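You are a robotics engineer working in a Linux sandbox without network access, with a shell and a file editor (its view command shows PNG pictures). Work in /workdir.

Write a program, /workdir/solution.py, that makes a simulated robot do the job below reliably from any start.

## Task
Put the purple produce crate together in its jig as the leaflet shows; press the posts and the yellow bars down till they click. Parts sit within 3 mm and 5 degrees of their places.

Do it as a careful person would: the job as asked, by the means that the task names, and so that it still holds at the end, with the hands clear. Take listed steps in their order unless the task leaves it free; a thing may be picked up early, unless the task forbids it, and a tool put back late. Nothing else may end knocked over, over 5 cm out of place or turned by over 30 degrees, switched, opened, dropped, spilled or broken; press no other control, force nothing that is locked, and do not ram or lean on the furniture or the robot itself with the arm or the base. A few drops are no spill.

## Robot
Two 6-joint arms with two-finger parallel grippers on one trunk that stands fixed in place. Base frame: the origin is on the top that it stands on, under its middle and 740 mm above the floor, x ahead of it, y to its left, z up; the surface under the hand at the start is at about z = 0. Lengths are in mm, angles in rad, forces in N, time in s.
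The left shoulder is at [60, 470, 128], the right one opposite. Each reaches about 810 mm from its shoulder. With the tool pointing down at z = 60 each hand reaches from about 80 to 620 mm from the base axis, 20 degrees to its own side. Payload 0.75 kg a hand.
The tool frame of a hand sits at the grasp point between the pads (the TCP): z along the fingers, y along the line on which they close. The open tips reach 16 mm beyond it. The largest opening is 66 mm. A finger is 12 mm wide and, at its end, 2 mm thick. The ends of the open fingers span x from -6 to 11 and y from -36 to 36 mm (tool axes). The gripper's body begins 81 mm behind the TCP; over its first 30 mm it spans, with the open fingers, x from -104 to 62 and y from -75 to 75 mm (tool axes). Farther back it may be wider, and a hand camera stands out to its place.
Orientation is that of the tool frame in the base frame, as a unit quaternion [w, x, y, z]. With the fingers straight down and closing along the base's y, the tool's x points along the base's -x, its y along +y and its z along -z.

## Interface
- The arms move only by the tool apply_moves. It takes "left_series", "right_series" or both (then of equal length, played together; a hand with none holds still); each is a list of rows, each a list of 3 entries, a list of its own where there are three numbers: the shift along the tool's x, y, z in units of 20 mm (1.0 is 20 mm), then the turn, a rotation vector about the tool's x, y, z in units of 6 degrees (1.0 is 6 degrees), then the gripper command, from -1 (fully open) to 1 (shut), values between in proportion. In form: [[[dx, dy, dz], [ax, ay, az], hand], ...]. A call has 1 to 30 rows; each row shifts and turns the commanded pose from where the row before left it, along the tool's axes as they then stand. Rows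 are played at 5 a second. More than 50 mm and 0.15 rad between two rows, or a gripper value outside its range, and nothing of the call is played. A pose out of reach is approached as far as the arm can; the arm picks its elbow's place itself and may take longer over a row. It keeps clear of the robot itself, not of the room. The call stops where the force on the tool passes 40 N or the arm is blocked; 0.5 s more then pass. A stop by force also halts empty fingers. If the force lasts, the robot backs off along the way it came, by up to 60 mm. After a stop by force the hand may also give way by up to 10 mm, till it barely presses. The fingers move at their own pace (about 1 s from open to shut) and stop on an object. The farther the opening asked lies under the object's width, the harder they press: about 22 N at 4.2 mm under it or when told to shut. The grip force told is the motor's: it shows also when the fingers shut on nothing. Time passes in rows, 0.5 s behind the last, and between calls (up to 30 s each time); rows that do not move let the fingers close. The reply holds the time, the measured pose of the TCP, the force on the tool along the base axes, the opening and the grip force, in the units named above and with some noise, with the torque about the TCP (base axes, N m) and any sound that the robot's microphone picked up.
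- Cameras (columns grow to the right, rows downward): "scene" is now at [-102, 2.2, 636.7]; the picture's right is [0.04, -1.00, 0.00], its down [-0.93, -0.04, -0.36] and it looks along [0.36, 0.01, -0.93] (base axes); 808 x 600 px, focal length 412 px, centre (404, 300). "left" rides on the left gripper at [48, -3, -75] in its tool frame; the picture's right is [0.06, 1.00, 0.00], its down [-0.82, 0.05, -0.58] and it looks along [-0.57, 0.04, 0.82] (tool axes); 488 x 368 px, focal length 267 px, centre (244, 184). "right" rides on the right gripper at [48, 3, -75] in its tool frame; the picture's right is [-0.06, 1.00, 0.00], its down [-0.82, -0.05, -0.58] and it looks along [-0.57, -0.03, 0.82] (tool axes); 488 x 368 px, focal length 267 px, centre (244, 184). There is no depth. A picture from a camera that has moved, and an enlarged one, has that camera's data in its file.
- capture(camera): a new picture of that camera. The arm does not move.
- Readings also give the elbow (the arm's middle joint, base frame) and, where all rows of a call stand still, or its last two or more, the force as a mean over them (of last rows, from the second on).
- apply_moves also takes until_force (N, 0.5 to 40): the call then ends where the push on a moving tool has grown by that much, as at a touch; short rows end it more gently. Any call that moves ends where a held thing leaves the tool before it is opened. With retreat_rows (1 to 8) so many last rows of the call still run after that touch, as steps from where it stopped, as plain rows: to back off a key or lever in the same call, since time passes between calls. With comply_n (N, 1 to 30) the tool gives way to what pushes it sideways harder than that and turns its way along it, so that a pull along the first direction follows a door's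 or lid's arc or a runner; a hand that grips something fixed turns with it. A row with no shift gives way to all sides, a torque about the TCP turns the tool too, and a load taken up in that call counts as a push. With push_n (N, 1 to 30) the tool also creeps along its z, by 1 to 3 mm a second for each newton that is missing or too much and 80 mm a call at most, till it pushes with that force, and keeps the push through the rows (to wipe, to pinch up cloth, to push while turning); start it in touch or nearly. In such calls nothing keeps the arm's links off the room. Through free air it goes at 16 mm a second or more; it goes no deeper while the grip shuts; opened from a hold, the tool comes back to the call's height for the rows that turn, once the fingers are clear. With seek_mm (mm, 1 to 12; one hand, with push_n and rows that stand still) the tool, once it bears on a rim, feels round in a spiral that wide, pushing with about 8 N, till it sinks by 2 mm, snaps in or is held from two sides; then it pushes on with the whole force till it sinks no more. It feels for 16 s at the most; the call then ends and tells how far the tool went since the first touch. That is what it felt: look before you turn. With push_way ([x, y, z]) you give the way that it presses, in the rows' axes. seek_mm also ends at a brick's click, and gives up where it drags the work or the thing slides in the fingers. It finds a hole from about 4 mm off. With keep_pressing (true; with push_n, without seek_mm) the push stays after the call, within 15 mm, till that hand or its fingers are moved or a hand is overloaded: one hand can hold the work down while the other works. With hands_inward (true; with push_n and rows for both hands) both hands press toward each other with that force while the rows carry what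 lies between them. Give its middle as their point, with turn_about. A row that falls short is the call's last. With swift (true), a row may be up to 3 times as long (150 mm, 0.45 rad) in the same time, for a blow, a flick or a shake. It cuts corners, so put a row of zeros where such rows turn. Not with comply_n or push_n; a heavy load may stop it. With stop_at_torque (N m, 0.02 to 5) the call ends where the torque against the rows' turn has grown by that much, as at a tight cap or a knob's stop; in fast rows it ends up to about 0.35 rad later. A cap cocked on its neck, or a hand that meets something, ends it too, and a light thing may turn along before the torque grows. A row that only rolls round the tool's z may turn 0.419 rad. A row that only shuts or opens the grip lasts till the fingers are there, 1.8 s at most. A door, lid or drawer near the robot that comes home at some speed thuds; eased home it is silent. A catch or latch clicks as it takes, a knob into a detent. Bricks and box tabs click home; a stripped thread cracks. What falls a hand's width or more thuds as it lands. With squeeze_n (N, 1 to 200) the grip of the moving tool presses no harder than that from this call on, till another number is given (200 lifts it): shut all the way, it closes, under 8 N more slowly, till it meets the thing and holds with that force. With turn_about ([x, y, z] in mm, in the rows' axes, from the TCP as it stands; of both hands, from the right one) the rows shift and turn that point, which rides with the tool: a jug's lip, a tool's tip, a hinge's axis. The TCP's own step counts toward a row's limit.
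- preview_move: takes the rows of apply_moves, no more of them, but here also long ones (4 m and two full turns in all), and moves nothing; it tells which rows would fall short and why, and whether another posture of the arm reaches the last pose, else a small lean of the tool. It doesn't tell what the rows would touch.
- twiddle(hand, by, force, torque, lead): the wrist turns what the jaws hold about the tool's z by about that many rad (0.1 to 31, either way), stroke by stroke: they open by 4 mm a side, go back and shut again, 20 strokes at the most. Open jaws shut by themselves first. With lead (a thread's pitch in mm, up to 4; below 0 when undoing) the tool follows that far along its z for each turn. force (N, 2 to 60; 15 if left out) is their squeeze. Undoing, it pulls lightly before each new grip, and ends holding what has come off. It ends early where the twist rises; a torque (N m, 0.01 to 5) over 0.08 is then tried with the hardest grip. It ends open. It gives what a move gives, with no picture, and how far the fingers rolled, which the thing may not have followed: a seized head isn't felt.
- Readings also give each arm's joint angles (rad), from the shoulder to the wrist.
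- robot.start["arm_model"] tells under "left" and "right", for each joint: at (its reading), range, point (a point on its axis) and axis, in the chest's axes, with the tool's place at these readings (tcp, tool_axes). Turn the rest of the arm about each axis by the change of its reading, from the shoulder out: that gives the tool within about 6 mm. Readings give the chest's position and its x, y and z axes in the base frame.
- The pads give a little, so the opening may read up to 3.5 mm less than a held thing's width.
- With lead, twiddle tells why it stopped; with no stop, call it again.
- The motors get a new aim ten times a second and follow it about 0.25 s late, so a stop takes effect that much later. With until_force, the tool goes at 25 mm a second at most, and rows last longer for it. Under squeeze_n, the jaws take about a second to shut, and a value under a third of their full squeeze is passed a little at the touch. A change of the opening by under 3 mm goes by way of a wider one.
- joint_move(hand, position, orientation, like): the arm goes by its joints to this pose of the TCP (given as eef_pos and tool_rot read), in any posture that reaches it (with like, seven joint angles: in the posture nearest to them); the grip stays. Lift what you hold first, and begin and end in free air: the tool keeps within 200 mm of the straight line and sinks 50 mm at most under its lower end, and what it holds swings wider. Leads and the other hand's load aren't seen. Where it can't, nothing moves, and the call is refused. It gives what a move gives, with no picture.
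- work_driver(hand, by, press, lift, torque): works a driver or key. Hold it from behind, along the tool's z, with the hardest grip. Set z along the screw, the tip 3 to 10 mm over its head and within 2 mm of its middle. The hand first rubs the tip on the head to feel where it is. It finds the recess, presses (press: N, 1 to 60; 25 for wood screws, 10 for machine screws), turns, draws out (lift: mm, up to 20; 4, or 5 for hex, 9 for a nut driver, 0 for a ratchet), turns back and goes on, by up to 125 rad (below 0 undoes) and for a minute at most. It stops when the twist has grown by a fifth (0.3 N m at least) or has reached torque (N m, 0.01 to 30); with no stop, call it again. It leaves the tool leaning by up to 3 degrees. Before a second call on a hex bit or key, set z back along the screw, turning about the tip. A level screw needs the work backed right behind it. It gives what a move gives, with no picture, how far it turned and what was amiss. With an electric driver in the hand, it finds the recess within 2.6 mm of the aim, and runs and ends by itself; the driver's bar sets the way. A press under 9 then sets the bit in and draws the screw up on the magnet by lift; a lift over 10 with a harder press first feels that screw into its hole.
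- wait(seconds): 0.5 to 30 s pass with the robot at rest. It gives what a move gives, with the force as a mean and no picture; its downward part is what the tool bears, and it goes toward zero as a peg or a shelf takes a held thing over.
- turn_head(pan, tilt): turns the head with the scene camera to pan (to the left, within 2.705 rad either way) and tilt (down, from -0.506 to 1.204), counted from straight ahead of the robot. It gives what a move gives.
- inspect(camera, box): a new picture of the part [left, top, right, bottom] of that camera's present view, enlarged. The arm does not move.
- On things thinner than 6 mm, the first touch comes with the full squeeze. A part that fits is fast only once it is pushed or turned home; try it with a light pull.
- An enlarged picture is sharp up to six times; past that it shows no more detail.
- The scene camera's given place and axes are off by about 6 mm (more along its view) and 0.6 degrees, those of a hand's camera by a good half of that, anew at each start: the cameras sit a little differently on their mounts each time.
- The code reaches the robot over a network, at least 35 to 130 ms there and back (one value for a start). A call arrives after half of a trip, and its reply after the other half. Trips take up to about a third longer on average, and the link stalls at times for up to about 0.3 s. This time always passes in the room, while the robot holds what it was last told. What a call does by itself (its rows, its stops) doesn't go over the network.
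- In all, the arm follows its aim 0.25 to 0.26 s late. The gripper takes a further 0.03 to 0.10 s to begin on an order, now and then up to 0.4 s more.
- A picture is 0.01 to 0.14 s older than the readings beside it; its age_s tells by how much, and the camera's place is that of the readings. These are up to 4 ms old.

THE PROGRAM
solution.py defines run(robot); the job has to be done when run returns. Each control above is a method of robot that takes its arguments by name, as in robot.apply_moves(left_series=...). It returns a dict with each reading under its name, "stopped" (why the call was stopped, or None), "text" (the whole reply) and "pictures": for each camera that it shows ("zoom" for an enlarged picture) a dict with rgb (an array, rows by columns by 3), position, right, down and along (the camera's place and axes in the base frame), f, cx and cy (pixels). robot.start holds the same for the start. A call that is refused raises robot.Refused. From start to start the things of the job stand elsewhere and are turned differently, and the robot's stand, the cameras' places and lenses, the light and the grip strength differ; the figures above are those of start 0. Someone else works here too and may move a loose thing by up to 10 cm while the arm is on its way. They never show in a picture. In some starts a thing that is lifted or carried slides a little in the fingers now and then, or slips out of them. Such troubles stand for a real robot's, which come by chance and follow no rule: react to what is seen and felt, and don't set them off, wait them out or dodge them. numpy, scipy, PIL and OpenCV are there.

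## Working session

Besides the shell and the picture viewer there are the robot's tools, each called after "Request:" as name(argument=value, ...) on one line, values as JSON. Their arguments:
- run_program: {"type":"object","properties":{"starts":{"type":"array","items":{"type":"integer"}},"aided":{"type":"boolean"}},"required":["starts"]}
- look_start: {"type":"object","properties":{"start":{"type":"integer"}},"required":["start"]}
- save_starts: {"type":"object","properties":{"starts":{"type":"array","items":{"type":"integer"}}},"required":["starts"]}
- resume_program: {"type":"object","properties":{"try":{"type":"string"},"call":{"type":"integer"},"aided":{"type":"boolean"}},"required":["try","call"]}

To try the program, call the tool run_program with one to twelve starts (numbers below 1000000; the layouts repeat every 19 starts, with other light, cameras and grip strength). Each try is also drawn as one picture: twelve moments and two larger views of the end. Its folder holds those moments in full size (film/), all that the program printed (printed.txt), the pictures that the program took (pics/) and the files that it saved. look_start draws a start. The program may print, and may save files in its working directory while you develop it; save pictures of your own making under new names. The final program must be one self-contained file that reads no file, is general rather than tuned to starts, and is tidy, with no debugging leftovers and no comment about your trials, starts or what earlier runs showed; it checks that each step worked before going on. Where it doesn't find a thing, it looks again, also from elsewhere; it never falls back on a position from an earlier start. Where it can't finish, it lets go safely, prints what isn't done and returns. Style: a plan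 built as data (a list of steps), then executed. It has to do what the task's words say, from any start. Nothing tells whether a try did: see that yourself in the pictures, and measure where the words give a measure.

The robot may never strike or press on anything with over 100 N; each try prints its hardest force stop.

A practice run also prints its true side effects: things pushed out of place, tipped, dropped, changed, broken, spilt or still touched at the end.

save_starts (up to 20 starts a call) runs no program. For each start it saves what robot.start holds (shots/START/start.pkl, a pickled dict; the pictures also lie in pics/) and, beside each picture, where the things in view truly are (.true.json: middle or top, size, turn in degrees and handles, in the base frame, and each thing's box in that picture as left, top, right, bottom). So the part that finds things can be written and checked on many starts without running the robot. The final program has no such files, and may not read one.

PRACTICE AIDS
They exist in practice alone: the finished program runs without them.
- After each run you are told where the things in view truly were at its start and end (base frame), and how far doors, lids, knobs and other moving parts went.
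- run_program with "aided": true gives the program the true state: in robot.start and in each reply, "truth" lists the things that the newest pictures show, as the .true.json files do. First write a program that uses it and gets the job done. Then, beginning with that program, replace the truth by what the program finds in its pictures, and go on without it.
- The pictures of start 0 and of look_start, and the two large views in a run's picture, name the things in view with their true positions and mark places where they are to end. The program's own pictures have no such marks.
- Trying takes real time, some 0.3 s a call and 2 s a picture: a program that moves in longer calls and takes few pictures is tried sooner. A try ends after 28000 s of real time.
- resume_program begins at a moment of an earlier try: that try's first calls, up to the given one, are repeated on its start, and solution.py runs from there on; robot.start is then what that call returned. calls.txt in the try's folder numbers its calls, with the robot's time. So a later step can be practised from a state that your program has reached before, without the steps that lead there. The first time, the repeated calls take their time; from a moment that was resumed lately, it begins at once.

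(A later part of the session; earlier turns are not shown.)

View /workdir/runs/002_start0/pics/012_zoom.png

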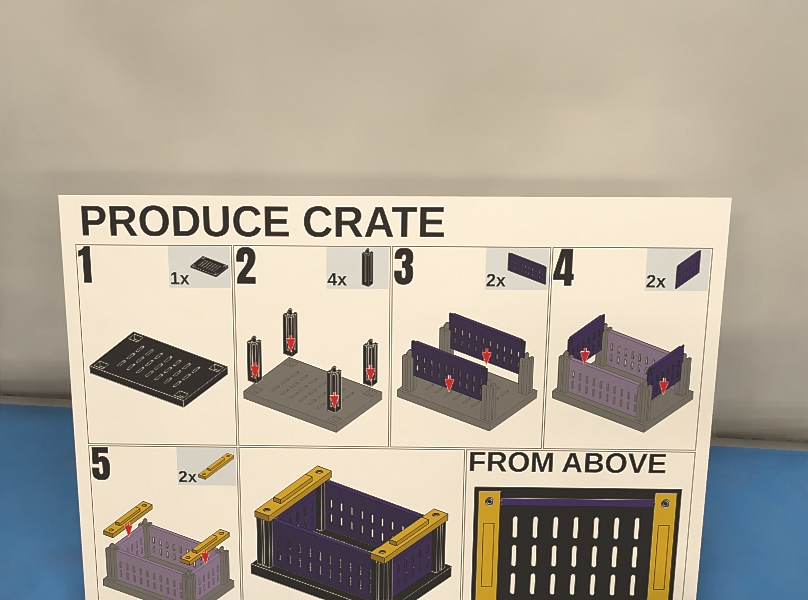

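View /workdir/runs/002_start0/pics/005_zoom.png

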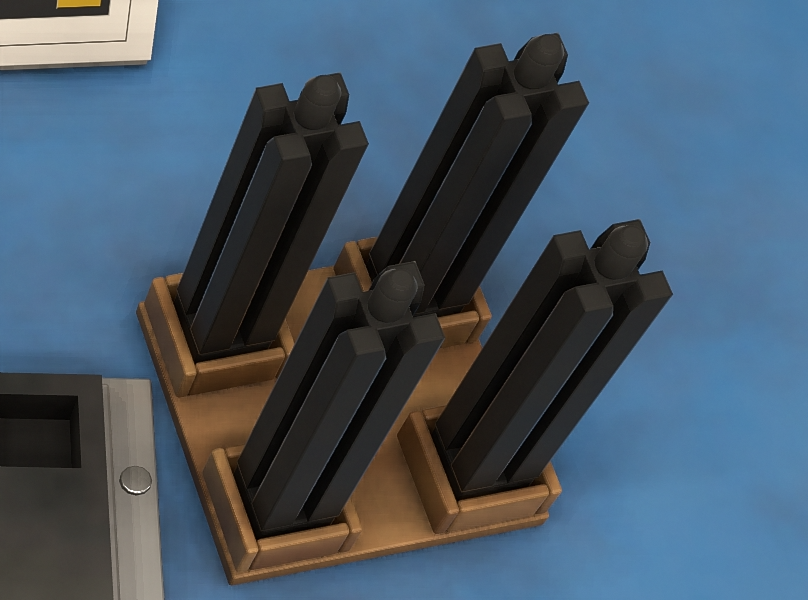

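View /workdir/runs/002_start0/pics/006_zoom.png

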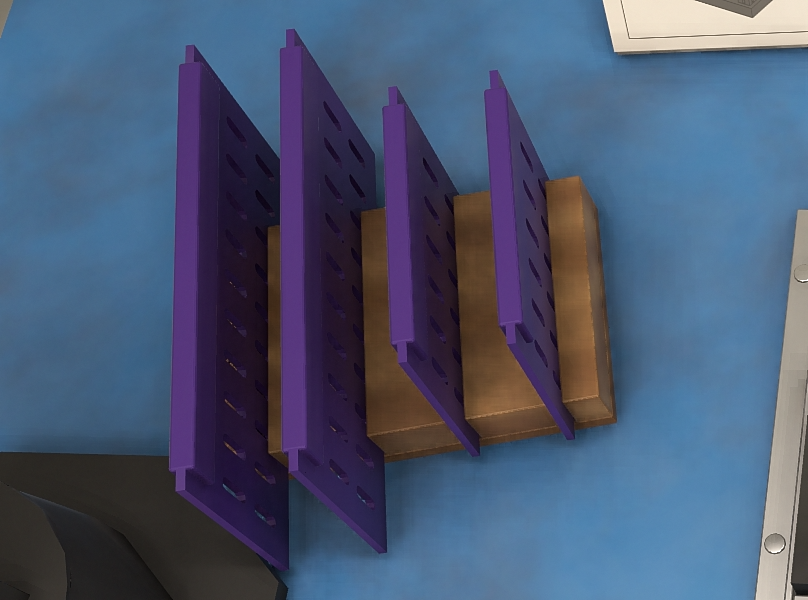

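View /workdir/runs/002_start0/pics/004_zoom.png

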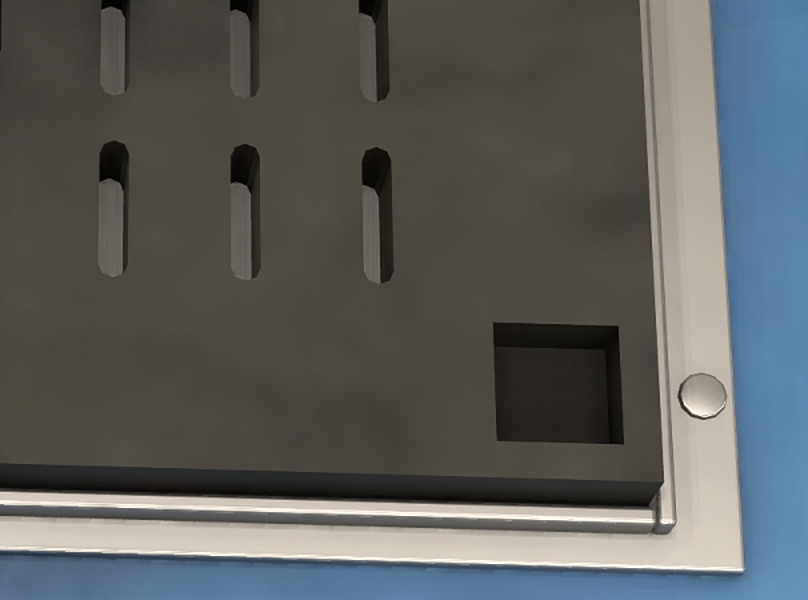

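View /workdir/runs/002_start0/pics/007_zoom.png

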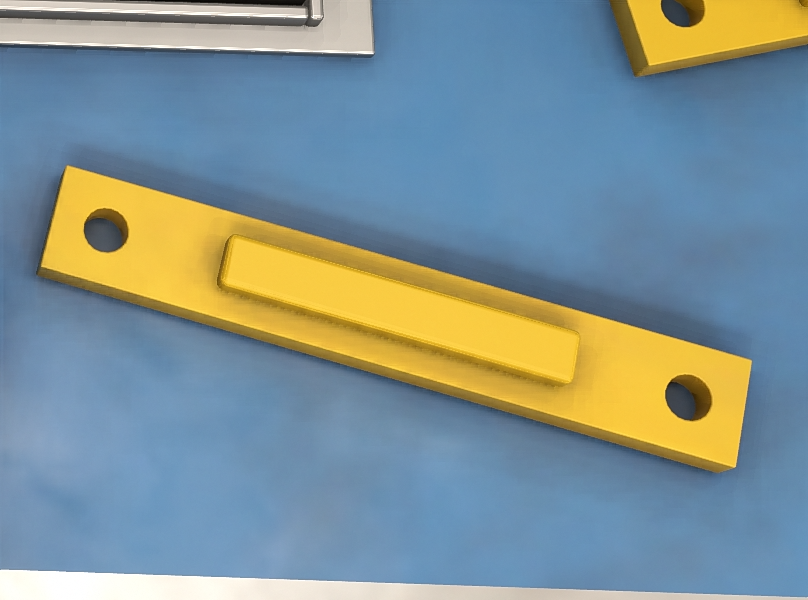

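```bash
cd /workdir; cat > solution.py <<'EOF'
import numpy as np, pickle, os, sys
from scipy.spatial.transform import Rotation as Rot
def pose(r,h):
    q=r[h+'_tool_rot']; return np.array(r[h+'_eef_pos']),Rot.from_quat([q[1],q[2],q[3],q[0]]).as_matrix()
def rows(p0,R0,p1,R1,g,step=25,ang=0.12):
    rv=Rot.from_matrix(R0.T@R1).as_rotvec()
    n=int(max(1,np.ceil(np.linalg.norm(p1-p0)/step),np.ceil(np.linalg.norm(rv)/ang)))
    out=[];R=R0
    for i in range(n):
        out.append([list(R.T@(p1-p0)/n/20),list(rv/n/np.radians(6)),g])
        R=R@Rot.from_rotvec(rv/n).as_matrix()
    return out
DOWN=np.diag([-1.,1,-1])
def run(robot):
    print(os.getcwd(), os.path.exists('/workdir/shots'), os.cpu_count(), [m for m in dir(robot) if m[0]!='_'])
    r=robot.start
    h='right'
    p,R=pose(r,h)
    def show(tag,r):
        pp,RR=pose(r,h)
        print(tag,r['time'],pp,np.round(np.degrees(Rot.from_matrix(RR@DOWN.T).as_rotvec()),2),r[h+'_wrist_force'],r[h+'_joint angles'],r['stopped'])
    show('start',r)
    for i in range(3):
        r=robot.apply_moves(right_series=[[[0,0,0],[0,0,0],-1]]); show('zero',r)
    p1=np.array([200,-60,200.])
    r=robot.apply_moves(right_series=rows(p,R,p1,DOWN,-1)); show('go',r)
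    for i in range(3):
        r=robot.apply_moves(right_series=[[[0,0,0],[0,0,0],-1]]); show('zero',r)
    r=robot.wait(seconds=2); show('wait',r)
    robot.capture(camera='right')
    for ax in range(3):
        for s in (1,-1):
            for i in range(8):
                d=[0,0,0]; d[ax]=s*1/20
                r=robot.apply_moves(right_series=[[d,[0,0,0],-1]]); show(f'step {ax} {s}',r)
    robot.capture(camera='right')
    for ax in range(3):
        for s in (1,-1):
            for i in range(5):
                d=[0,0,0]; d[ax]=s*0.5/6
                r=robot.apply_moves(right_series=[[[0,0,0],d,-1]]); show(f'turn {ax} {s}',r)
    robot.capture(camera='right')
    robot.capture(camera='scene')
EOF
```

```text
(no output)
```

Request:
run_program(starts=[0])

```text
start 0: the program ran to its end; ended at 72 s after 90 calls; force stops 0; side effects: none; picture: runs/003_start0/film.png
truly, at the start (base frame, mm): long crate wall middle [215.0, 388.0, 55.0], turned 13.0 degrees; long crate wall middle [224.0, 345.0, 55.0], turned 13.0 degrees; short crate wall middle [234.0, 302.0, 55.0], turned 13.0 degrees; short crate wall middle [243.0, 259.0, 55.0], turned 13.0 degrees; corner post middle [258.0, -189.0, 67.0], turned -76.0 degrees; corner post middle [319.0, -175.0, 67.0], turned -76.0 degrees; corner post middle [273.0, -250.0, 67.0], turned -76.0 degrees; corner post middle [333.0, -235.0, 67.0], turned -76.0 degrees; stacking bar middle [22.0, -153.0, 10.0], turned -15.0 degrees; stacking bar middle [122.0, -308.0, 10.0], turned 13.0 degrees; leaflet middle [507.0, 56.0, 133.0], turned -86.0 degrees; wall stand middle [229.0, 326.0, 15.0], turned -77.0 degrees; post block middle [296.0, -212.0, 10.0], turned -76.0 degrees; crate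 floor middle [199.0, 0.0, 14.0], turned -90.0 degrees
truly, at the end (base frame, mm): long crate wall middle [215.0, 388.0, 55.0], turned 13.0 degrees; long crate wall middle [224.0, 345.0, 55.0], turned 13.0 degrees; short crate wall middle [234.0, 302.0, 55.0], turned 13.0 degrees; short crate wall middle [243.0, 259.0, 55.0], turned 13.0 degrees; corner post middle [258.0, -189.0, 67.0], turned -76.0 degrees; corner post middle [319.0, -175.0, 67.0], turned -76.0 degrees; corner post middle [273.0, -250.0, 67.0], turned -76.0 degrees; corner post middle [333.0, -235.0, 67.0], turned -76.0 degrees; stacking bar middle [22.0, -153.0, 10.0], turned -15.0 degrees; stacking bar middle [122.0, -308.0, 10.0], turned 13.0 degrees; crate floor middle [199.0, 0.0, 14.0], turned -90.0 degrees; post block middle [296.0, -212.0, 10.0], turned -76.0 degrees; leaflet middle [507.0, 56.0, 133.0], turned -86.0 degrees; wall stand middle [229.0, 326.0, 15.0], turned -77.0 degrees
1.248] None
turn 1 1 56.6 [199.4 -58.7 189.1] [-1.6  -0.34  0.11] [1.5, 8.3, 1.8] [1.251, 0.278, 0.0, 1.332, -0.016, 1.559, 1.248] None
turn 1 1 57.4 [198.7 -59.9 189.4] [-1.95  0.23  0.11] [0.5, 2.8, -0.3] [1.248, 0.278, 0.0, 1.332, -0.007, 1.566, 1.246] None
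turn 1 1 58.1 [199.8 -59.8 189.1] [-1.49  0.8   0.  ] [1.5, 6.7, 1.1] [1.239, 0.278, 0.0, 1.332, 0.005, 1.562, 1.239] None
turn 1 1 58.9 [199.1 -61.2 189.3] [-1.83  1.37 -0.11] [-0.6, 1.1, -1.7] [1.237, 0.278, 0.0, 1.332, 0.014, 1.571, 1.237] None
turn 1 1 59.6 [198.  -61.2 189.5] [-1.6   1.95 -0.11] [-1.2, 0.9, -1.8] [1.234, 0.278, 0.0, 1.332, 0.024, 1.571, 1.236] None
turn 1 -1 60.5 [198.9 -62.  190.1] [-1.83  1.83  0.11] [-1.3, -2.3, -1.7] [1.234, 0.278, 0.0, 1.33, 0.021, 1.576, 1.23] None
turn 1 -1 61.3 [201.6 -62.2 190. ] [-1.95  1.03  0.11] [-0.1, 0.5, -1.2] [1.234, 0.278, 0.0, 1.33, 0.007, 1.573, 1.23] None
turn 1 -1 62.0 [201.9 -61.2 190.1] [-1.6   0.92  0.11] [2.4, 5.1, 0.4] [1.234, 0.278, 0.0, 1.33, 0.005, 1.567, 1.23] None
turn 1 -1 62.8 [201.6 -61.1 190.2] [-1.95  0.23  0.23] [2.7, 3.0, 0.3] [1.241, 0.276, 0.0, 1.33, -0.007, 1.567, 1.236] None
turn 1 -1 63.5 [201.8 -59.8 189.5] [-1.49 -0.46  0.23] [3.4, 8.7, 3.1] [1.246, 0.274, 0.0, 1.333, -0.016, 1.557, 1.239] None
turn 2 1 64.3 [201.3 -60.7 189.9] [-1.72 -0.46  0.11] [2.0, 2.7, 0.2] [1.246, 0.274, 0.0, 1.333, -0.016, 1.56, 1.243] None
turn 2 1 65.1 [201.8 -59.8 189.9] [-1.49 -0.57 -0.8 ] [2.9, 5.0, 0.5] [1.246, 0.274, 0.0, 1.335, -0.017, 1.553, 1.26] None
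turn 2 1 65.9 [201.2 -61.1 190. ] [-1.83 -0.46 -1.15] [0.8, 2.4, -0.7] [1.246, 0.274, 0.0, 1.335, -0.016, 1.56, 1.265] None
turn 2 1 66.7 [201.8 -59.9 189.4] [-1.49 -0.57 -1.49] [2.3, 4.6, -0.2] [1.246, 0.274, 0.0, 1.337, -0.017, 1.553, 1.272] None
turn 2 1 67.4 [201.5 -60.8 189.6] [-1.72 -0.8  -2.52] [1.7, 4.1, -0.2] [1.248, 0.274, 0.0, 1.337, -0.019, 1.557, 1.292] None
turn 2 -1 68.4 [200.7 -60.4 189.2] [-1.6  -0.57 -2.41] [1.7, 4.3, -0.3] [1.248, 0.272, 0.0, 1.339, -0.017, 1.553, 1.288] None
turn 2 -1 69.1 [200.4 -61.4 189.2] [-1.83 -0.46 -1.6 ] [0.7, 2.4, -0.3] [1.248, 0.272, 0.0, 1.339, -0.016, 1.559, 1.274] None
turn 2 -1 69.9 [200.9 -60.4 189.2] [-1.49 -0.69 -1.6 ] [1.9, 7.5, 2.3] [1.248, 0.272, 0.0, 1.339, -0.017, 1.553, 1.274] None
turn 2 -1 70.6 [200.7 -60.9 189.3] [-1.72 -0.57 -1.03] [1.3, 3.7, -0.6] [1.248, 0.272, 0.0, 1.34, -0.017, 1.555, 1.265] None
turn 2 -1 71.4 [200.6 -61.5 189.5] [-1.83 -0.46 -0.34] [1.8, 2.9, 0.3] [1.248, 0.272, 0.0, 1.34, -0.017, 1.559, 1.255] None
```

```bash
cd /workdir; cat runs/003_start0/printed.txt | cut -c1-200
```

```text
/workdir/runs/003_start0 True 2 ['Refused', 'start']
start 0.0 [ 394.7 -469.2  209. ] [-0.11  1.15 -0.11] [0.6, 0.1, -0.2] [0.003, -0.066, 0.0, 1.714, -0.002, 1.515, 0.005] None
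zero 0.8 [ 394.6 -469.2  209. ] [-0.11  1.15 -0.11] [-0.2, -0.1, -0.4] [0.003, -0.066, 0.0, 1.714, -0.002, 1.515, 0.005] None
zero 1.5 [ 394.6 -469.2  209. ] [-0.11  1.15 -0.11] [0.6, 0.3, -0.6] [0.003, -0.066, 0.0, 1.714, -0.002, 1.515, 0.005] None
zero 2.3 [ 394.6 -469.2  209. ] [-0.11  1.15 -0.11] [0.2, -0.1, 0.0] [0.003, -0.066, 0.0, 1.714, -0.002, 1.515, 0.005] None
go 6.7 [199.4 -64.6 195.4] [-1.15 -0.57  0.23] [-1.9, -5.8, -2.4] [1.246, 0.25, 0.0, 1.351, -0.016, 1.555, 1.243] None
zero 7.4 [199.7 -64.2 195.6] [-1.15 -0.57  0.23] [-1.7, -6.8, -2.5] [1.246, 0.251, 0.0, 1.349, -0.016, 1.557, 1.243] None
zero 8.2 [199.7 -64.1 195.6] [-1.15 -0.57  0.23] [-2.5, -6.9, -2.4] [1.246, 0.251, 0.0, 1.349, -0.016, 1.557, 1.243] None
zero 8.9 [199.6 -64.1 195.5] [-1.15 -0.57  0.23] [-1.7, -7.5, -2.1] [1.246, 0.251, 0.0, 1.347, -0.016, 1.557, 1.243] None
wait 11.5 [199.6 -63.9 195.5] [-1.15 -0.57  0.23] [-2.3, -7.1, -2.1] [1.248, 0.253, 0.0, 1.346, -0.016, 1.557, 1.243] None
step 0 1 12.3 [199.7 -63.8 195.6] [-1.15 -0.69  0.11] [-1.7, -5.6, -2.3] [1.248, 0.253, 0.0, 1.346, -0.016, 1.557, 1.244] None
step 0 1 13.0 [199.1 -63.6 195.6] [-1.15 -0.69  0.  ] [-0.5, -5.1, -0.9] [1.248, 0.253, 0.0, 1.346, -0.016, 1.557, 1.248] None
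step 0 1 13.8 [198.6 -63.4 195.7] [-0.92 -0.69  0.  ] [-1.6, -4.9, -1.1] [1.25, 0.253, 0.0, 1.346, -0.016, 1.557, 1.25] None
step 0 1 14.6 [197.3 -62.6 195.6] [-0.92 -0.69  0.  ] [0.1, -2.3, 0.4] [1.253, 0.253, 0.0, 1.346, -0.016, 1.557, 1.253] None
step 0 1 15.3 [197.3 -62.5 195.5] [-0.92 -0.69  0.  ] [0.7, -1.3, 1.3] [1.253, 0.253, 0.0, 1.346, -0.016, 1.557, 1.253] None
step 0 1 16.1 [195.4 -61.5 195.7] [-0.92 -0.69  0.  ] [1.7, 2.0, 1.6] [1.258, 0.253, 0.0, 1.346, -0.016, 1.555, 1.258] None
step 0 1 16.8 [194.8 -61.4 195.6] [-0.92 -0.69 -0.11] [1.1, 2.8, 1.8] [1.26, 0.253, 0.0, 1.346, -0.016, 1.555, 1.26] None
step 0 1 17.6 [193.6 -60.9 195.6] [-0.92 -0.69  0.  ] [1.0, 2.5, 1.6] [1.262, 0.253, 0.0, 1.346, -0.016, 1.553, 1.264] None
step 0 -1 18.3 [193.5 -60.9 195.5] [-0.92 -0.69  0.  ] [1.3, 1.1, 1.4] [1.262, 0.253, 0.0, 1.346, -0.016, 1.553, 1.264] None
step 0 -1 19.1 [193.5 -60.9 195.4] [-0.92 -0.69  0.  ] [1.0, -0.3, 0.6] [1.264, 0.253, 0.0, 1.346, -0.016, 1.553, 1.264] None
step 0 -1 19.9 [193.5 -60.9 195.3] [-0.92 -0.69  0.  ] [0.0, -1.3, 0.6] [1.264, 0.253, 0.0, 1.347, -0.016, 1.553, 1.264] None
step 0 -1 20.8 [193.8 -60.4 195. ] [-0.8 -0.8  0. ] [0.3, 3.3, 1.4] [1.264, 0.253, 0.0, 1.347, -0.016, 1.55, 1.264] None
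step 0 -1 21.5 [194.3 -60.6 194.9] [-0.8  -0.8  -0.11] [-0.7, -0.9, 0.5] [1.262, 0.253, 0.0, 1.347, -0.016, 1.55, 1.264] None
step 0 -1 22.3 [195.7 -61.8 194.9] [-1.03 -0.69 -0.23] [-1.6, -3.7, -1.3] [1.258, 0.253, 0.0, 1.347, -0.016, 1.553, 1.26] None
step 0 -1 23.1 [196.6 -62.2 194.8] [-1.03 -0.69 -0.23] [-2.0, -3.7, -1.9] [1.255, 0.253, 0.0, 1.347, -0.016, 1.555, 1.258] None
step 0 -1 23.8 [197.5 -62.5 194.3] [-1.15 -0.69 -0.11] [-1.7, -5.3, -1.5] [1.253, 0.255, 0.0, 1.347, -0.016, 1.555, 1.255] None
step 1 1 24.6 [198.  -61.8 194.3] [-1.15 -0.69 -0.11] [-1.8, -6.5, -2.3] [1.253, 0.258, 0.0, 1.344, -0.016, 1.555, 1.255] None
step 1 1 25.3 [197.9 -60.8 195. ] [-1.15 -0.69 -0.23] [-3.6, -6.8, -2.5] [1.253, 0.26, 0.0, 1.337, -0.016, 1.56, 1.255] None
step 1 1 26.1 [198.4 -60.2 194.8] [-1.15 -0.69 -0.23] [-2.2, -6.8, -2.9] [1.253, 0.264, 0.0, 1.333, -0.016, 1.56, 1.255] None
step 1 1 26.8 [199.  -58.5 194.8] [-1.15 -0.69 -0.23] [-3.1, -6.8, -2.3] [1.253, 0.271, 0.0, 1.325, -0.017, 1.562, 1.255] None
step 1 1 27.6 [199.2 -58.1 194.6] [-1.15 -0.69 -0.23] [-1.3, -7.5, -2.4] [1.253, 0.272, 0.0, 1.323, -0.017, 1.564, 1.255] None
step 1 1 28.3 [199.5 -57.  194.2] [-1.15 -0.69 -0.23] [-2.1, -6.7, -2.1] [1.253, 0.276, 0.0, 1.316, -0.017, 1.566, 1.255] None
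step 1 1 29.1 [199.8 -55.9 193.6] [-1.15 -0.69 -0.23] [-1.9, -6.4, -3.0] [1.253, 0.281, 0.0, 1.311, -0.017, 1.566, 1.255] None
step 1 1 29.9 [200.2 -55.1 193.5] [-1.15 -0.69 -0.23] [-1.6, -7.2, -2.8] [1.253, 0.284, 0.0, 1.307, -0.017, 1.566, 1.255] None
step 1 -1 30.6 [200.3 -54.8 193.9] [-1.15 -0.69 -0.23] [0.6, 1.8, 0.9] [1.253, 0.284, 0.0, 1.306, -0.017, 1.566, 1.255] None
step 1 -1 31.4 [200.3 -54.8 193.9] [-1.15 -0.69 -0.23] [0.9, 2.8, 0.7] [1.253, 0.284, 0.0, 1.306, -0.017, 1.566, 1.255] None
step 1 -1 32.1 [200.3 -54.8 193.4] [-1.15 -0.69 -0.23] [2.1, 3.8, 2.7] [1.253, 0.284, 0.0, 1.307, -0.017, 1.564, 1.255] None
step 1 -1 32.9 [200.  -55.2 192.3] [-1.26 -0.57 -0.23] [2.9, 4.8, 3.0] [1.253, 0.284, 0.0, 1.311, -0.017, 1.564, 1.255] None
step 1 -1 33.6 [199.6 -56.2 190.5] [-1.49 -0.57 -0.11] [2.7, 6.8, 2.8] [1.253, 0.284, 0.0, 1.318, -0.017, 1.562, 1.255] None
step 1 -1 34.4 [199.4 -57.3 189.2] [-1.72 -0.46 -0.11] [2.0, 8.0, 1.3] [1.253, 0.283, 0.0, 1.323, -0.017, 1.56, 1.255] None
step 1 -1 35.1 [199.2 -58.3 188.8] [-1.72 -0.46 -0.11] [3.0, 8.6, 1.9] [1.253, 0.279, 0.0, 1.33, -0.017, 1.557, 1.255] None
step 1 -1 35.9 [198.9 -58.8 189.4] [-1.6  -0.46 -0.11] [1.9, 7.8, 1.2] [1.253, 0.276, 0.0, 1.333, -0.017, 1.557, 1.255] None
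step 2 1 36.7 [199.  -58.8 188.8] [-1.6  -0.46 -0.11] [1.1, 7.0, 1.9] [1.253, 0.276, 0.0, 1.335, -0.017, 1.553, 1.255] None
step 2 1 37.4 [198.8 -59.1 187.9] [-1.6  -0.46 -0.11] [1.7, 7.0, 2.0] [1.253, 0.276, 0.0, 1.339, -0.017, 1.55, 1.255] None
step 2 1 38.2 [198.5 -59.8 186.3] [-1.72 -0.46 -0.11] [2.1, 8.2, 1.4] [1.253, 0.274, 0.0, 1.346, -0.017, 1.546, 1.255] None
step 2 1 38.9 [198.5 -59.7 184.8] [-1.72 -0.46 -0.11] [2.7, 7.5, 0.8] [1.253, 0.274, 0.0, 1.351, -0.017, 1.543, 1.255] None
step 2 1 39.7 [198.7 -59.3 184.7] [-1.6  -0.57 -0.11] [1.8, 7.3, 0.3] [1.253, 0.274, 0.0, 1.351, -0.017, 1.539, 1.255] None
step 2 1 40.5 [198.7 -59.6 184.5] [-1.6  -0.46 -0.11] [1.9, 6.1, 1.3] [1.253, 0.274, 0.0, 1.353, -0.017, 1.538, 1.255] None
step 2 1 41.2 [198.9 -59.2 184.5] [-1.38 -0.57 -0.11] [1.1, 5.1, 2.0] [1.253, 0.274, 0.0, 1.354, -0.017, 1.536, 1.255] None
step 2 1 42.0 [199.1 -59.2 183.3] [-1.38 -0.57 -0.11] [1.5, 5.9, 1.8] [1.253, 0.274, 0.0, 1.358, -0.017, 1.531, 1.255] None
step 2 -1 42.7 [199.2 -59.2 183.3] [-1.38 -0.57 -0.11] [2.1, 5.4, 0.6] [1.253, 0.272, 0.0, 1.358, -0.017, 1.531, 1.255] None
step 2 -1 43.5 [199.2 -59.3 183.3] [-1.38 -0.57 -0.11] [0.8, 4.7, -0.8] [1.251, 0.272, 0.0, 1.358, -0.017, 1.531, 1.255] None
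step 2 -1 44.2 [198.9 -59.9 183.3] [-1.6  -0.57 -0.11] [1.7, 5.6, 0.0] [1.251, 0.272, 0.0, 1.358, -0.017, 1.534, 1.255] None
step 2 -1 45.0 [198.7 -60.8 183.5] [-1.83 -0.46 -0.11] [-0.3, 0.7, -1.5] [1.251, 0.272, 0.0, 1.358, -0.017, 1.538, 1.255] None
step 2 -1 45.8 [198.4 -61.3 183.6] [-1.95 -0.34 -0.11] [0.2, 0.3, -1.1] [1.251, 0.272, 0.0, 1.358, -0.017, 1.543, 1.255] None
step 2 -1 46.5 [198.3 -61.8 183.8] [-2.06 -0.34 -0.11] [-0.8, -0.8, -2.6] [1.251, 0.272, 0.0, 1.358, -0.017, 1.545, 1.255] None
step 2 -1 47.3 [198.5 -61.7 186.2] [-2.06 -0.34 -0.11] [0.1, 0.0, -2.3] [1.251, 0.272, 0.0, 1.349, -0.017, 1.552, 1.255] None
step 2 -1 48.0 [198.5 -62.3 187.1] [-2.06 -0.46 -0.23] [0.1, -0.2, -2.9] [1.251, 0.272, 0.0, 1.347, -0.017, 1.555, 1.255] None
turn 0 1 49.0 [199.2 -62.8 190.1] [-2.41 -0.46  0.23] [-0.7, -2.6, -2.6] [1.251, 0.271, 0.0, 1.339, -0.021, 1.569, 1.248] None
turn 0 1 49.8 [199.4 -63.1 191.2] [-2.52 -0.57  0.23] [-1.3, -3.6, -2.4] [1.251, 0.271, 0.0, 1.335, -0.023, 1.574, 1.248] None
turn 0 1 50.5 [199.4 -63.2 194.4] [-2.64 -0.57  0.11] [-2.3, -6.7, -2.7] [1.251, 0.274, 0.0, 1.321, -0.024, 1.588, 1.25] None
turn 0 1 51.3 [199.4 -63.1 194.2] [-2.98 -0.46  0.11] [-2.6, -6.9, -2.3] [1.251, 0.278, 0.0, 1.316, -0.024, 1.593, 1.25] None
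turn 0 1 52.1 [199.9 -63.6 194.1] [-3.55 -0.46  0.11] [-2.2, -6.7, -2.2] [1.251, 0.284, 0.0, 1.307, -0.026, 1.607, 1.25] None
turn 0 -1 52.8 [200.2 -62.9 194. ] [-3.44 -0.46  0.11] [-0.8, -2.5, -0.6] [1.251, 0.284, 0.0, 1.307, -0.026, 1.604, 1.25] None
turn 0 -1 53.6 [200.7 -60.6 193.8] [-2.75 -0.57  0.11] [1.4, 4.3, 1.6] [1.251, 0.284, 0.0, 1.307, -0.024, 1.592, 1.25] None
turn 0 -1 54.3 [200.7 -59.9 192. ] [-2.52 -0.57  0.11] [1.1, 5.1, 2.6] [1.251, 0.284, 0.0, 1.312, -0.024, 1.585, 1.248] None
turn 0 -1 55.1 [200.3 -59.  189.3] [-2.29 -0.57  0.23] [1.9, 8.7, 1.9] [1.251, 0.284, 0.0, 1.321, -0.021, 1.571, 1.248] None
turn 0 -1 55.9 [199.8 -58.8 189.1] [-2.06 -0.34  0.11] [2.5, 8.3, 1.7] [1.251, 0.283, 0.0, 1.325, -0.017, 1.566, 1.248] None
turn 1 1 56.6 [199.4 -58.7 189.1] [-1.6  -0.34  0.11] [1.5, 8.3, 1.8] [1.251, 0.278, 0.0, 1.332, -0.016, 1.559, 1.248] None
turn 1 1 57.4 [198.7 -59.9 189.4] [-1.95  0.23  0.11] [0.5, 2.8, -0.3] [1.248, 0.278, 0.0, 1.332, -0.007, 1.566, 1.246] None
turn 1 1 58.1 [199.8 -59.8 189.1] [-1.49  0.8   0.  ] [1.5, 6.7, 1.1] [1.239, 0.278, 0.0, 1.332, 0.005, 1.562, 1.239] None
turn 1 1 58.9 [199.1 -61.2 189.3] [-1.83  1.37 -0.11] [-0.6, 1.1, -1.7] [1.237, 0.278, 0.0, 1.332, 0.014, 1.571, 1.237] None
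turn 1 1 59.6 [198.  -61.2 189.5] [-1.6   1.95 -0.11] [-1.2, 0.9, -1.8] [1.234, 0.278, 0.0, 1.332, 0.024, 1.571, 1.236] None
turn 1 -1 60.5 [198.9 -62.  190.1] [-1.83  1.83  0.11] [-1.3, -2.3, -1.7] [1.234, 0.278, 0.0, 1.33, 0.021, 1.576, 1.23] None
turn 1 -1 61.3 [201.6 -62.2 190. ] [-1.95  1.03  0.11] [-0.1, 0.5, -1.2] [1.234, 0.278, 0.0, 1.33, 0.007, 1.573, 1.23] None
turn 1 -1 62.0 [201.9 -61.2 190.1] [-1.6   0.92  0.11] [2.4, 5.1, 0.4] [1.234, 0.278, 0.0, 1.33, 0.005, 1.567, 1.23] None
turn 1 -1 62.8 [201.6 -61.1 190.2] [-1.95  0.23  0.23] [2.7, 3.0, 0.3] [1.241, 0.276, 0.0, 1.33, -0.007, 1.567, 1.236] None
turn 1 -1 63.5 [201.8 -59.8 189.5] [-1.49 -0.46  0.23] [3.4, 8.7, 3.1] [1.246, 0.274, 0.0, 1.333, -0.016, 1.557, 1.239] None
turn 2 1 64.3 [201.3 -60.7 189.9] [-1.72 -0.46  0.11] [2.0, 2.7, 0.2] [1.246, 0.274, 0.0, 1.333, -0.016, 1.56, 1.243] None
turn 2 1 65.1 [201.8 -59.8 189.9] [-1.49 -0.57 -0.8 ] [2.9, 5.0, 0.5] [1.246, 0.274, 0.0, 1.335, -0.017, 1.553, 1.26] None
turn 2 1 65.9 [201.2 -61.1 190. ] [-1.83 -0.46 -1.15] [0.8, 2.4, -0.7] [1.246, 0.274, 0.0, 1.335, -0.016, 1.56, 1.265] None
turn 2 1 66.7 [201.8 -59.9 189.4] [-1.49 -0.57 -1.49] [2.3, 4.6, -0.2] [1.246, 0.274, 0.0, 1.337, -0.017, 1.553, 1.272] None
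turn 2 1 67.4 [201.5 -60.8 189.6] [-1.72 -0.8  -2.52] [1.7, 4.1, -0.2] [1.248, 0.274, 0.0, 1.337, -0.019, 1.557, 1.292] None
turn 2 -1 68.4 [200.7 -60.4 189.2] [-1.6  -0.57 -2.41] [1.7, 4.3, -0.3] [1.248, 0.272, 0.0, 1.339, -0.017, 1.553, 1.288] None
turn 2 -1 69.1 [200.4 -61.4 189.2] [-1.83 -0.46 -1.6 ] [0.7, 2.4, -0.3] [1.248, 0.272, 0.0, 1.339, -0.016, 1.559, 1.274] None
turn 2 -1 69.9 [200.9 -60.4 189.2] [-1.49 -0.69 -1.6 ] [1.9, 7.5, 2.3] [1.248, 0.272, 0.0, 1.339, -0.017, 1.553, 1.274] None
turn 2 -1 70.6 [200.7 -60.9 189.3] [-1.72 -0.57 -1.03] [1.3, 3.7, -0.6] [1.248, 0.272, 0.0, 1.34, -0.017, 1.555, 1.265] None
turn 2 -1 71.4 [200.6 -61.5 189.5] [-1.83 -0.46 -0.34] [1.8, 2.9, 0.3] [1.248, 0.272, 0.0, 1.34, -0.017, 1.559, 1.255] None
```

```bash
cd /workdir; ls runs/003_start0/pics/*.png; python3 -c "
from PIL import Image
import glob
f=sorted(glob.glob('runs/003_start0/pics/*png'))
a=Image.open([x for x in f if 'right' in x][1]).resize((808,609)); b=Image.open(f[-1])
W=Image.new('RGB',(1616,609)); W.paste(a,(0,0)); W.paste(b,(808,0)); W.save('tmp/a.png')"
```

```text
runs/003_start0/pics/000_left.png
runs/003_start0/pics/000_right.png
runs/003_start0/pics/000_scene.png
runs/003_start0/pics/010_right.png
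runs/003_start0/pics/066_right.png
runs/003_start0/pics/102_right.png
runs/003_start0/pics/103_scene.png
```

View /workdir/tmp/a.png

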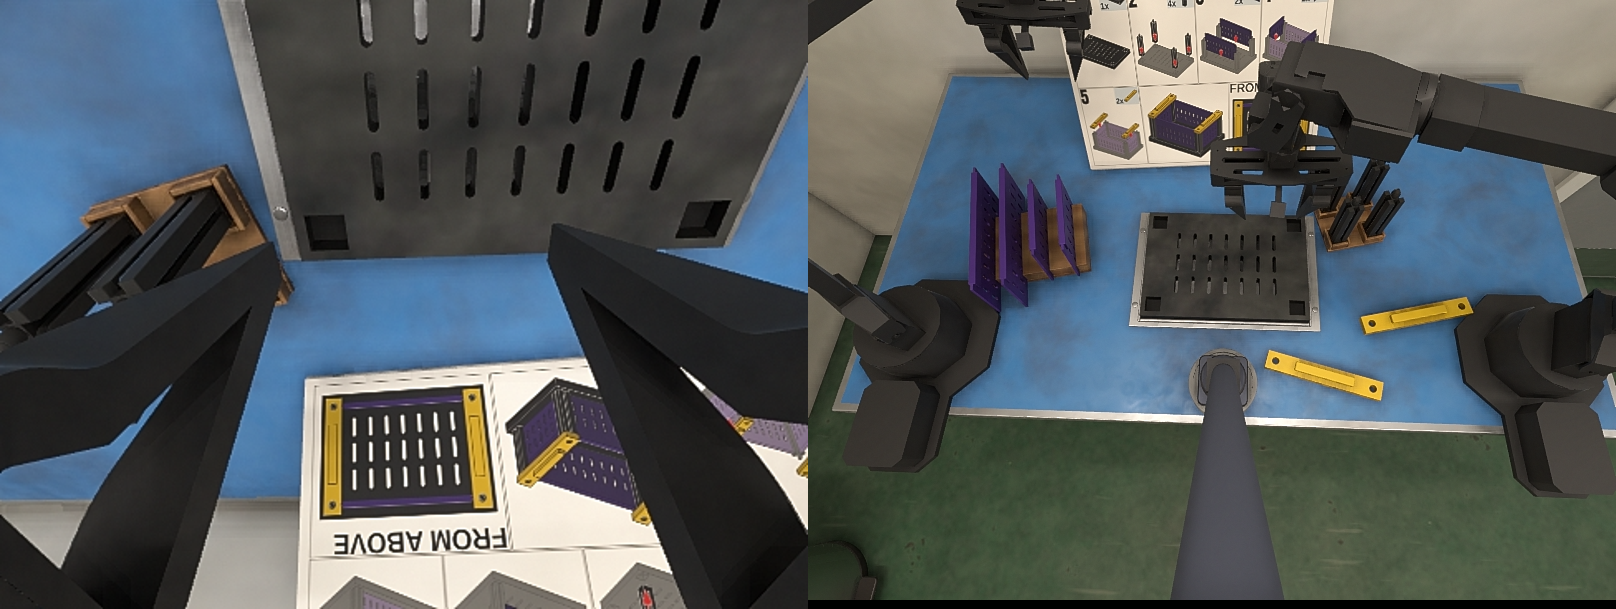

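```bash
cd /workdir; mkdir -p src; cat > src/dev.py <<'EOF'
import numpy as np, json, cv2, glob, pickle
from PIL import Image
def load(path):
    path=path.replace('.png','').replace('.json','')
    d=json.load(open(path+'.json'))
    d={k:(np.array(v) if isinstance(v,list) else v) for k,v in d.items()}
    d['rgb']=np.array(Image.open(path+'.png').convert('RGB'))
    return d
def backproj(p,u,v,z):
    d=p['along']+p['right']*(u-p['cx'])/p['f']+p['down']*(v-p['cy'])/p['f']
    return p['position']+d*(z-p['position'][2])/d[2]
def bright(rgb,g=0.55):
    return (255*(rgb/255.)**g).astype(np.uint8)
def tile(ims,cols,path,size=None):
    ims=[cv2.resize(i,size,interpolation=cv2.INTER_AREA) if size else i for i in ims]
    h=max(i.shape[0] for i in ims); w=max(i.shape[1] for i in ims)
    W=np.zeros((h*((len(ims)+cols-1)//cols),w*cols,3),np.uint8)
    for k,i in enumerate(ims):
        W[(k//cols)*h:(k//cols)*h+i.shape[0],(k%cols)*w:(k%cols)*w+i.shape[1]]=i
    Image.fromarray(W).save(path)
EOF
python3 -c "
import sys; sys.path.insert(0,'src')
from dev import *
np.set_printoptions(precision=1,suppress=True)
p=load('runs/002_start0/pics/004_zoom')
for n,(u,v) in dict(s1=(493,322),s2=(619,326),s3=(624,444),s4=(497,441),c=(663,481),sl1=(376,147),sl2=(379,284),sl3=(362,215),sl4=(392,215),slb=(245,144),slc=(114,141),sld=(374,102)).items():
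    print(n,backproj(p,u,v,24)-[199,0,0])
print(backproj(p,745,573,0),backproj(p,745,570,4))
p=load('runs/002_start0/pics/003_zoom')
tile([bright(p['rgb'])],1,'tmp/a.png')
"
```

```text
s1 [ -58.7 -111.7   24. ]
s2 [ -58.6 -136.8   24. ]
s3 [ -83.5 -136.7   24. ]
s4 [ -83.8 -111.8   24. ]
c [ -90.9 -144.    24. ]
sl1 [-21.3 -89.1  24. ]
sl2 [-51.4 -89.2  24. ]
sl3 [-36.5 -86.   24. ]
sl4 [-36.2 -92.   24. ]
slb [-21.6 -62.4  24. ]
slc [-22.  -35.7  24. ]
sld [-11.2 -88.8  24. ]
[  97.4 -165.3    0. ] [  96.8 -164.3    4. ]
```

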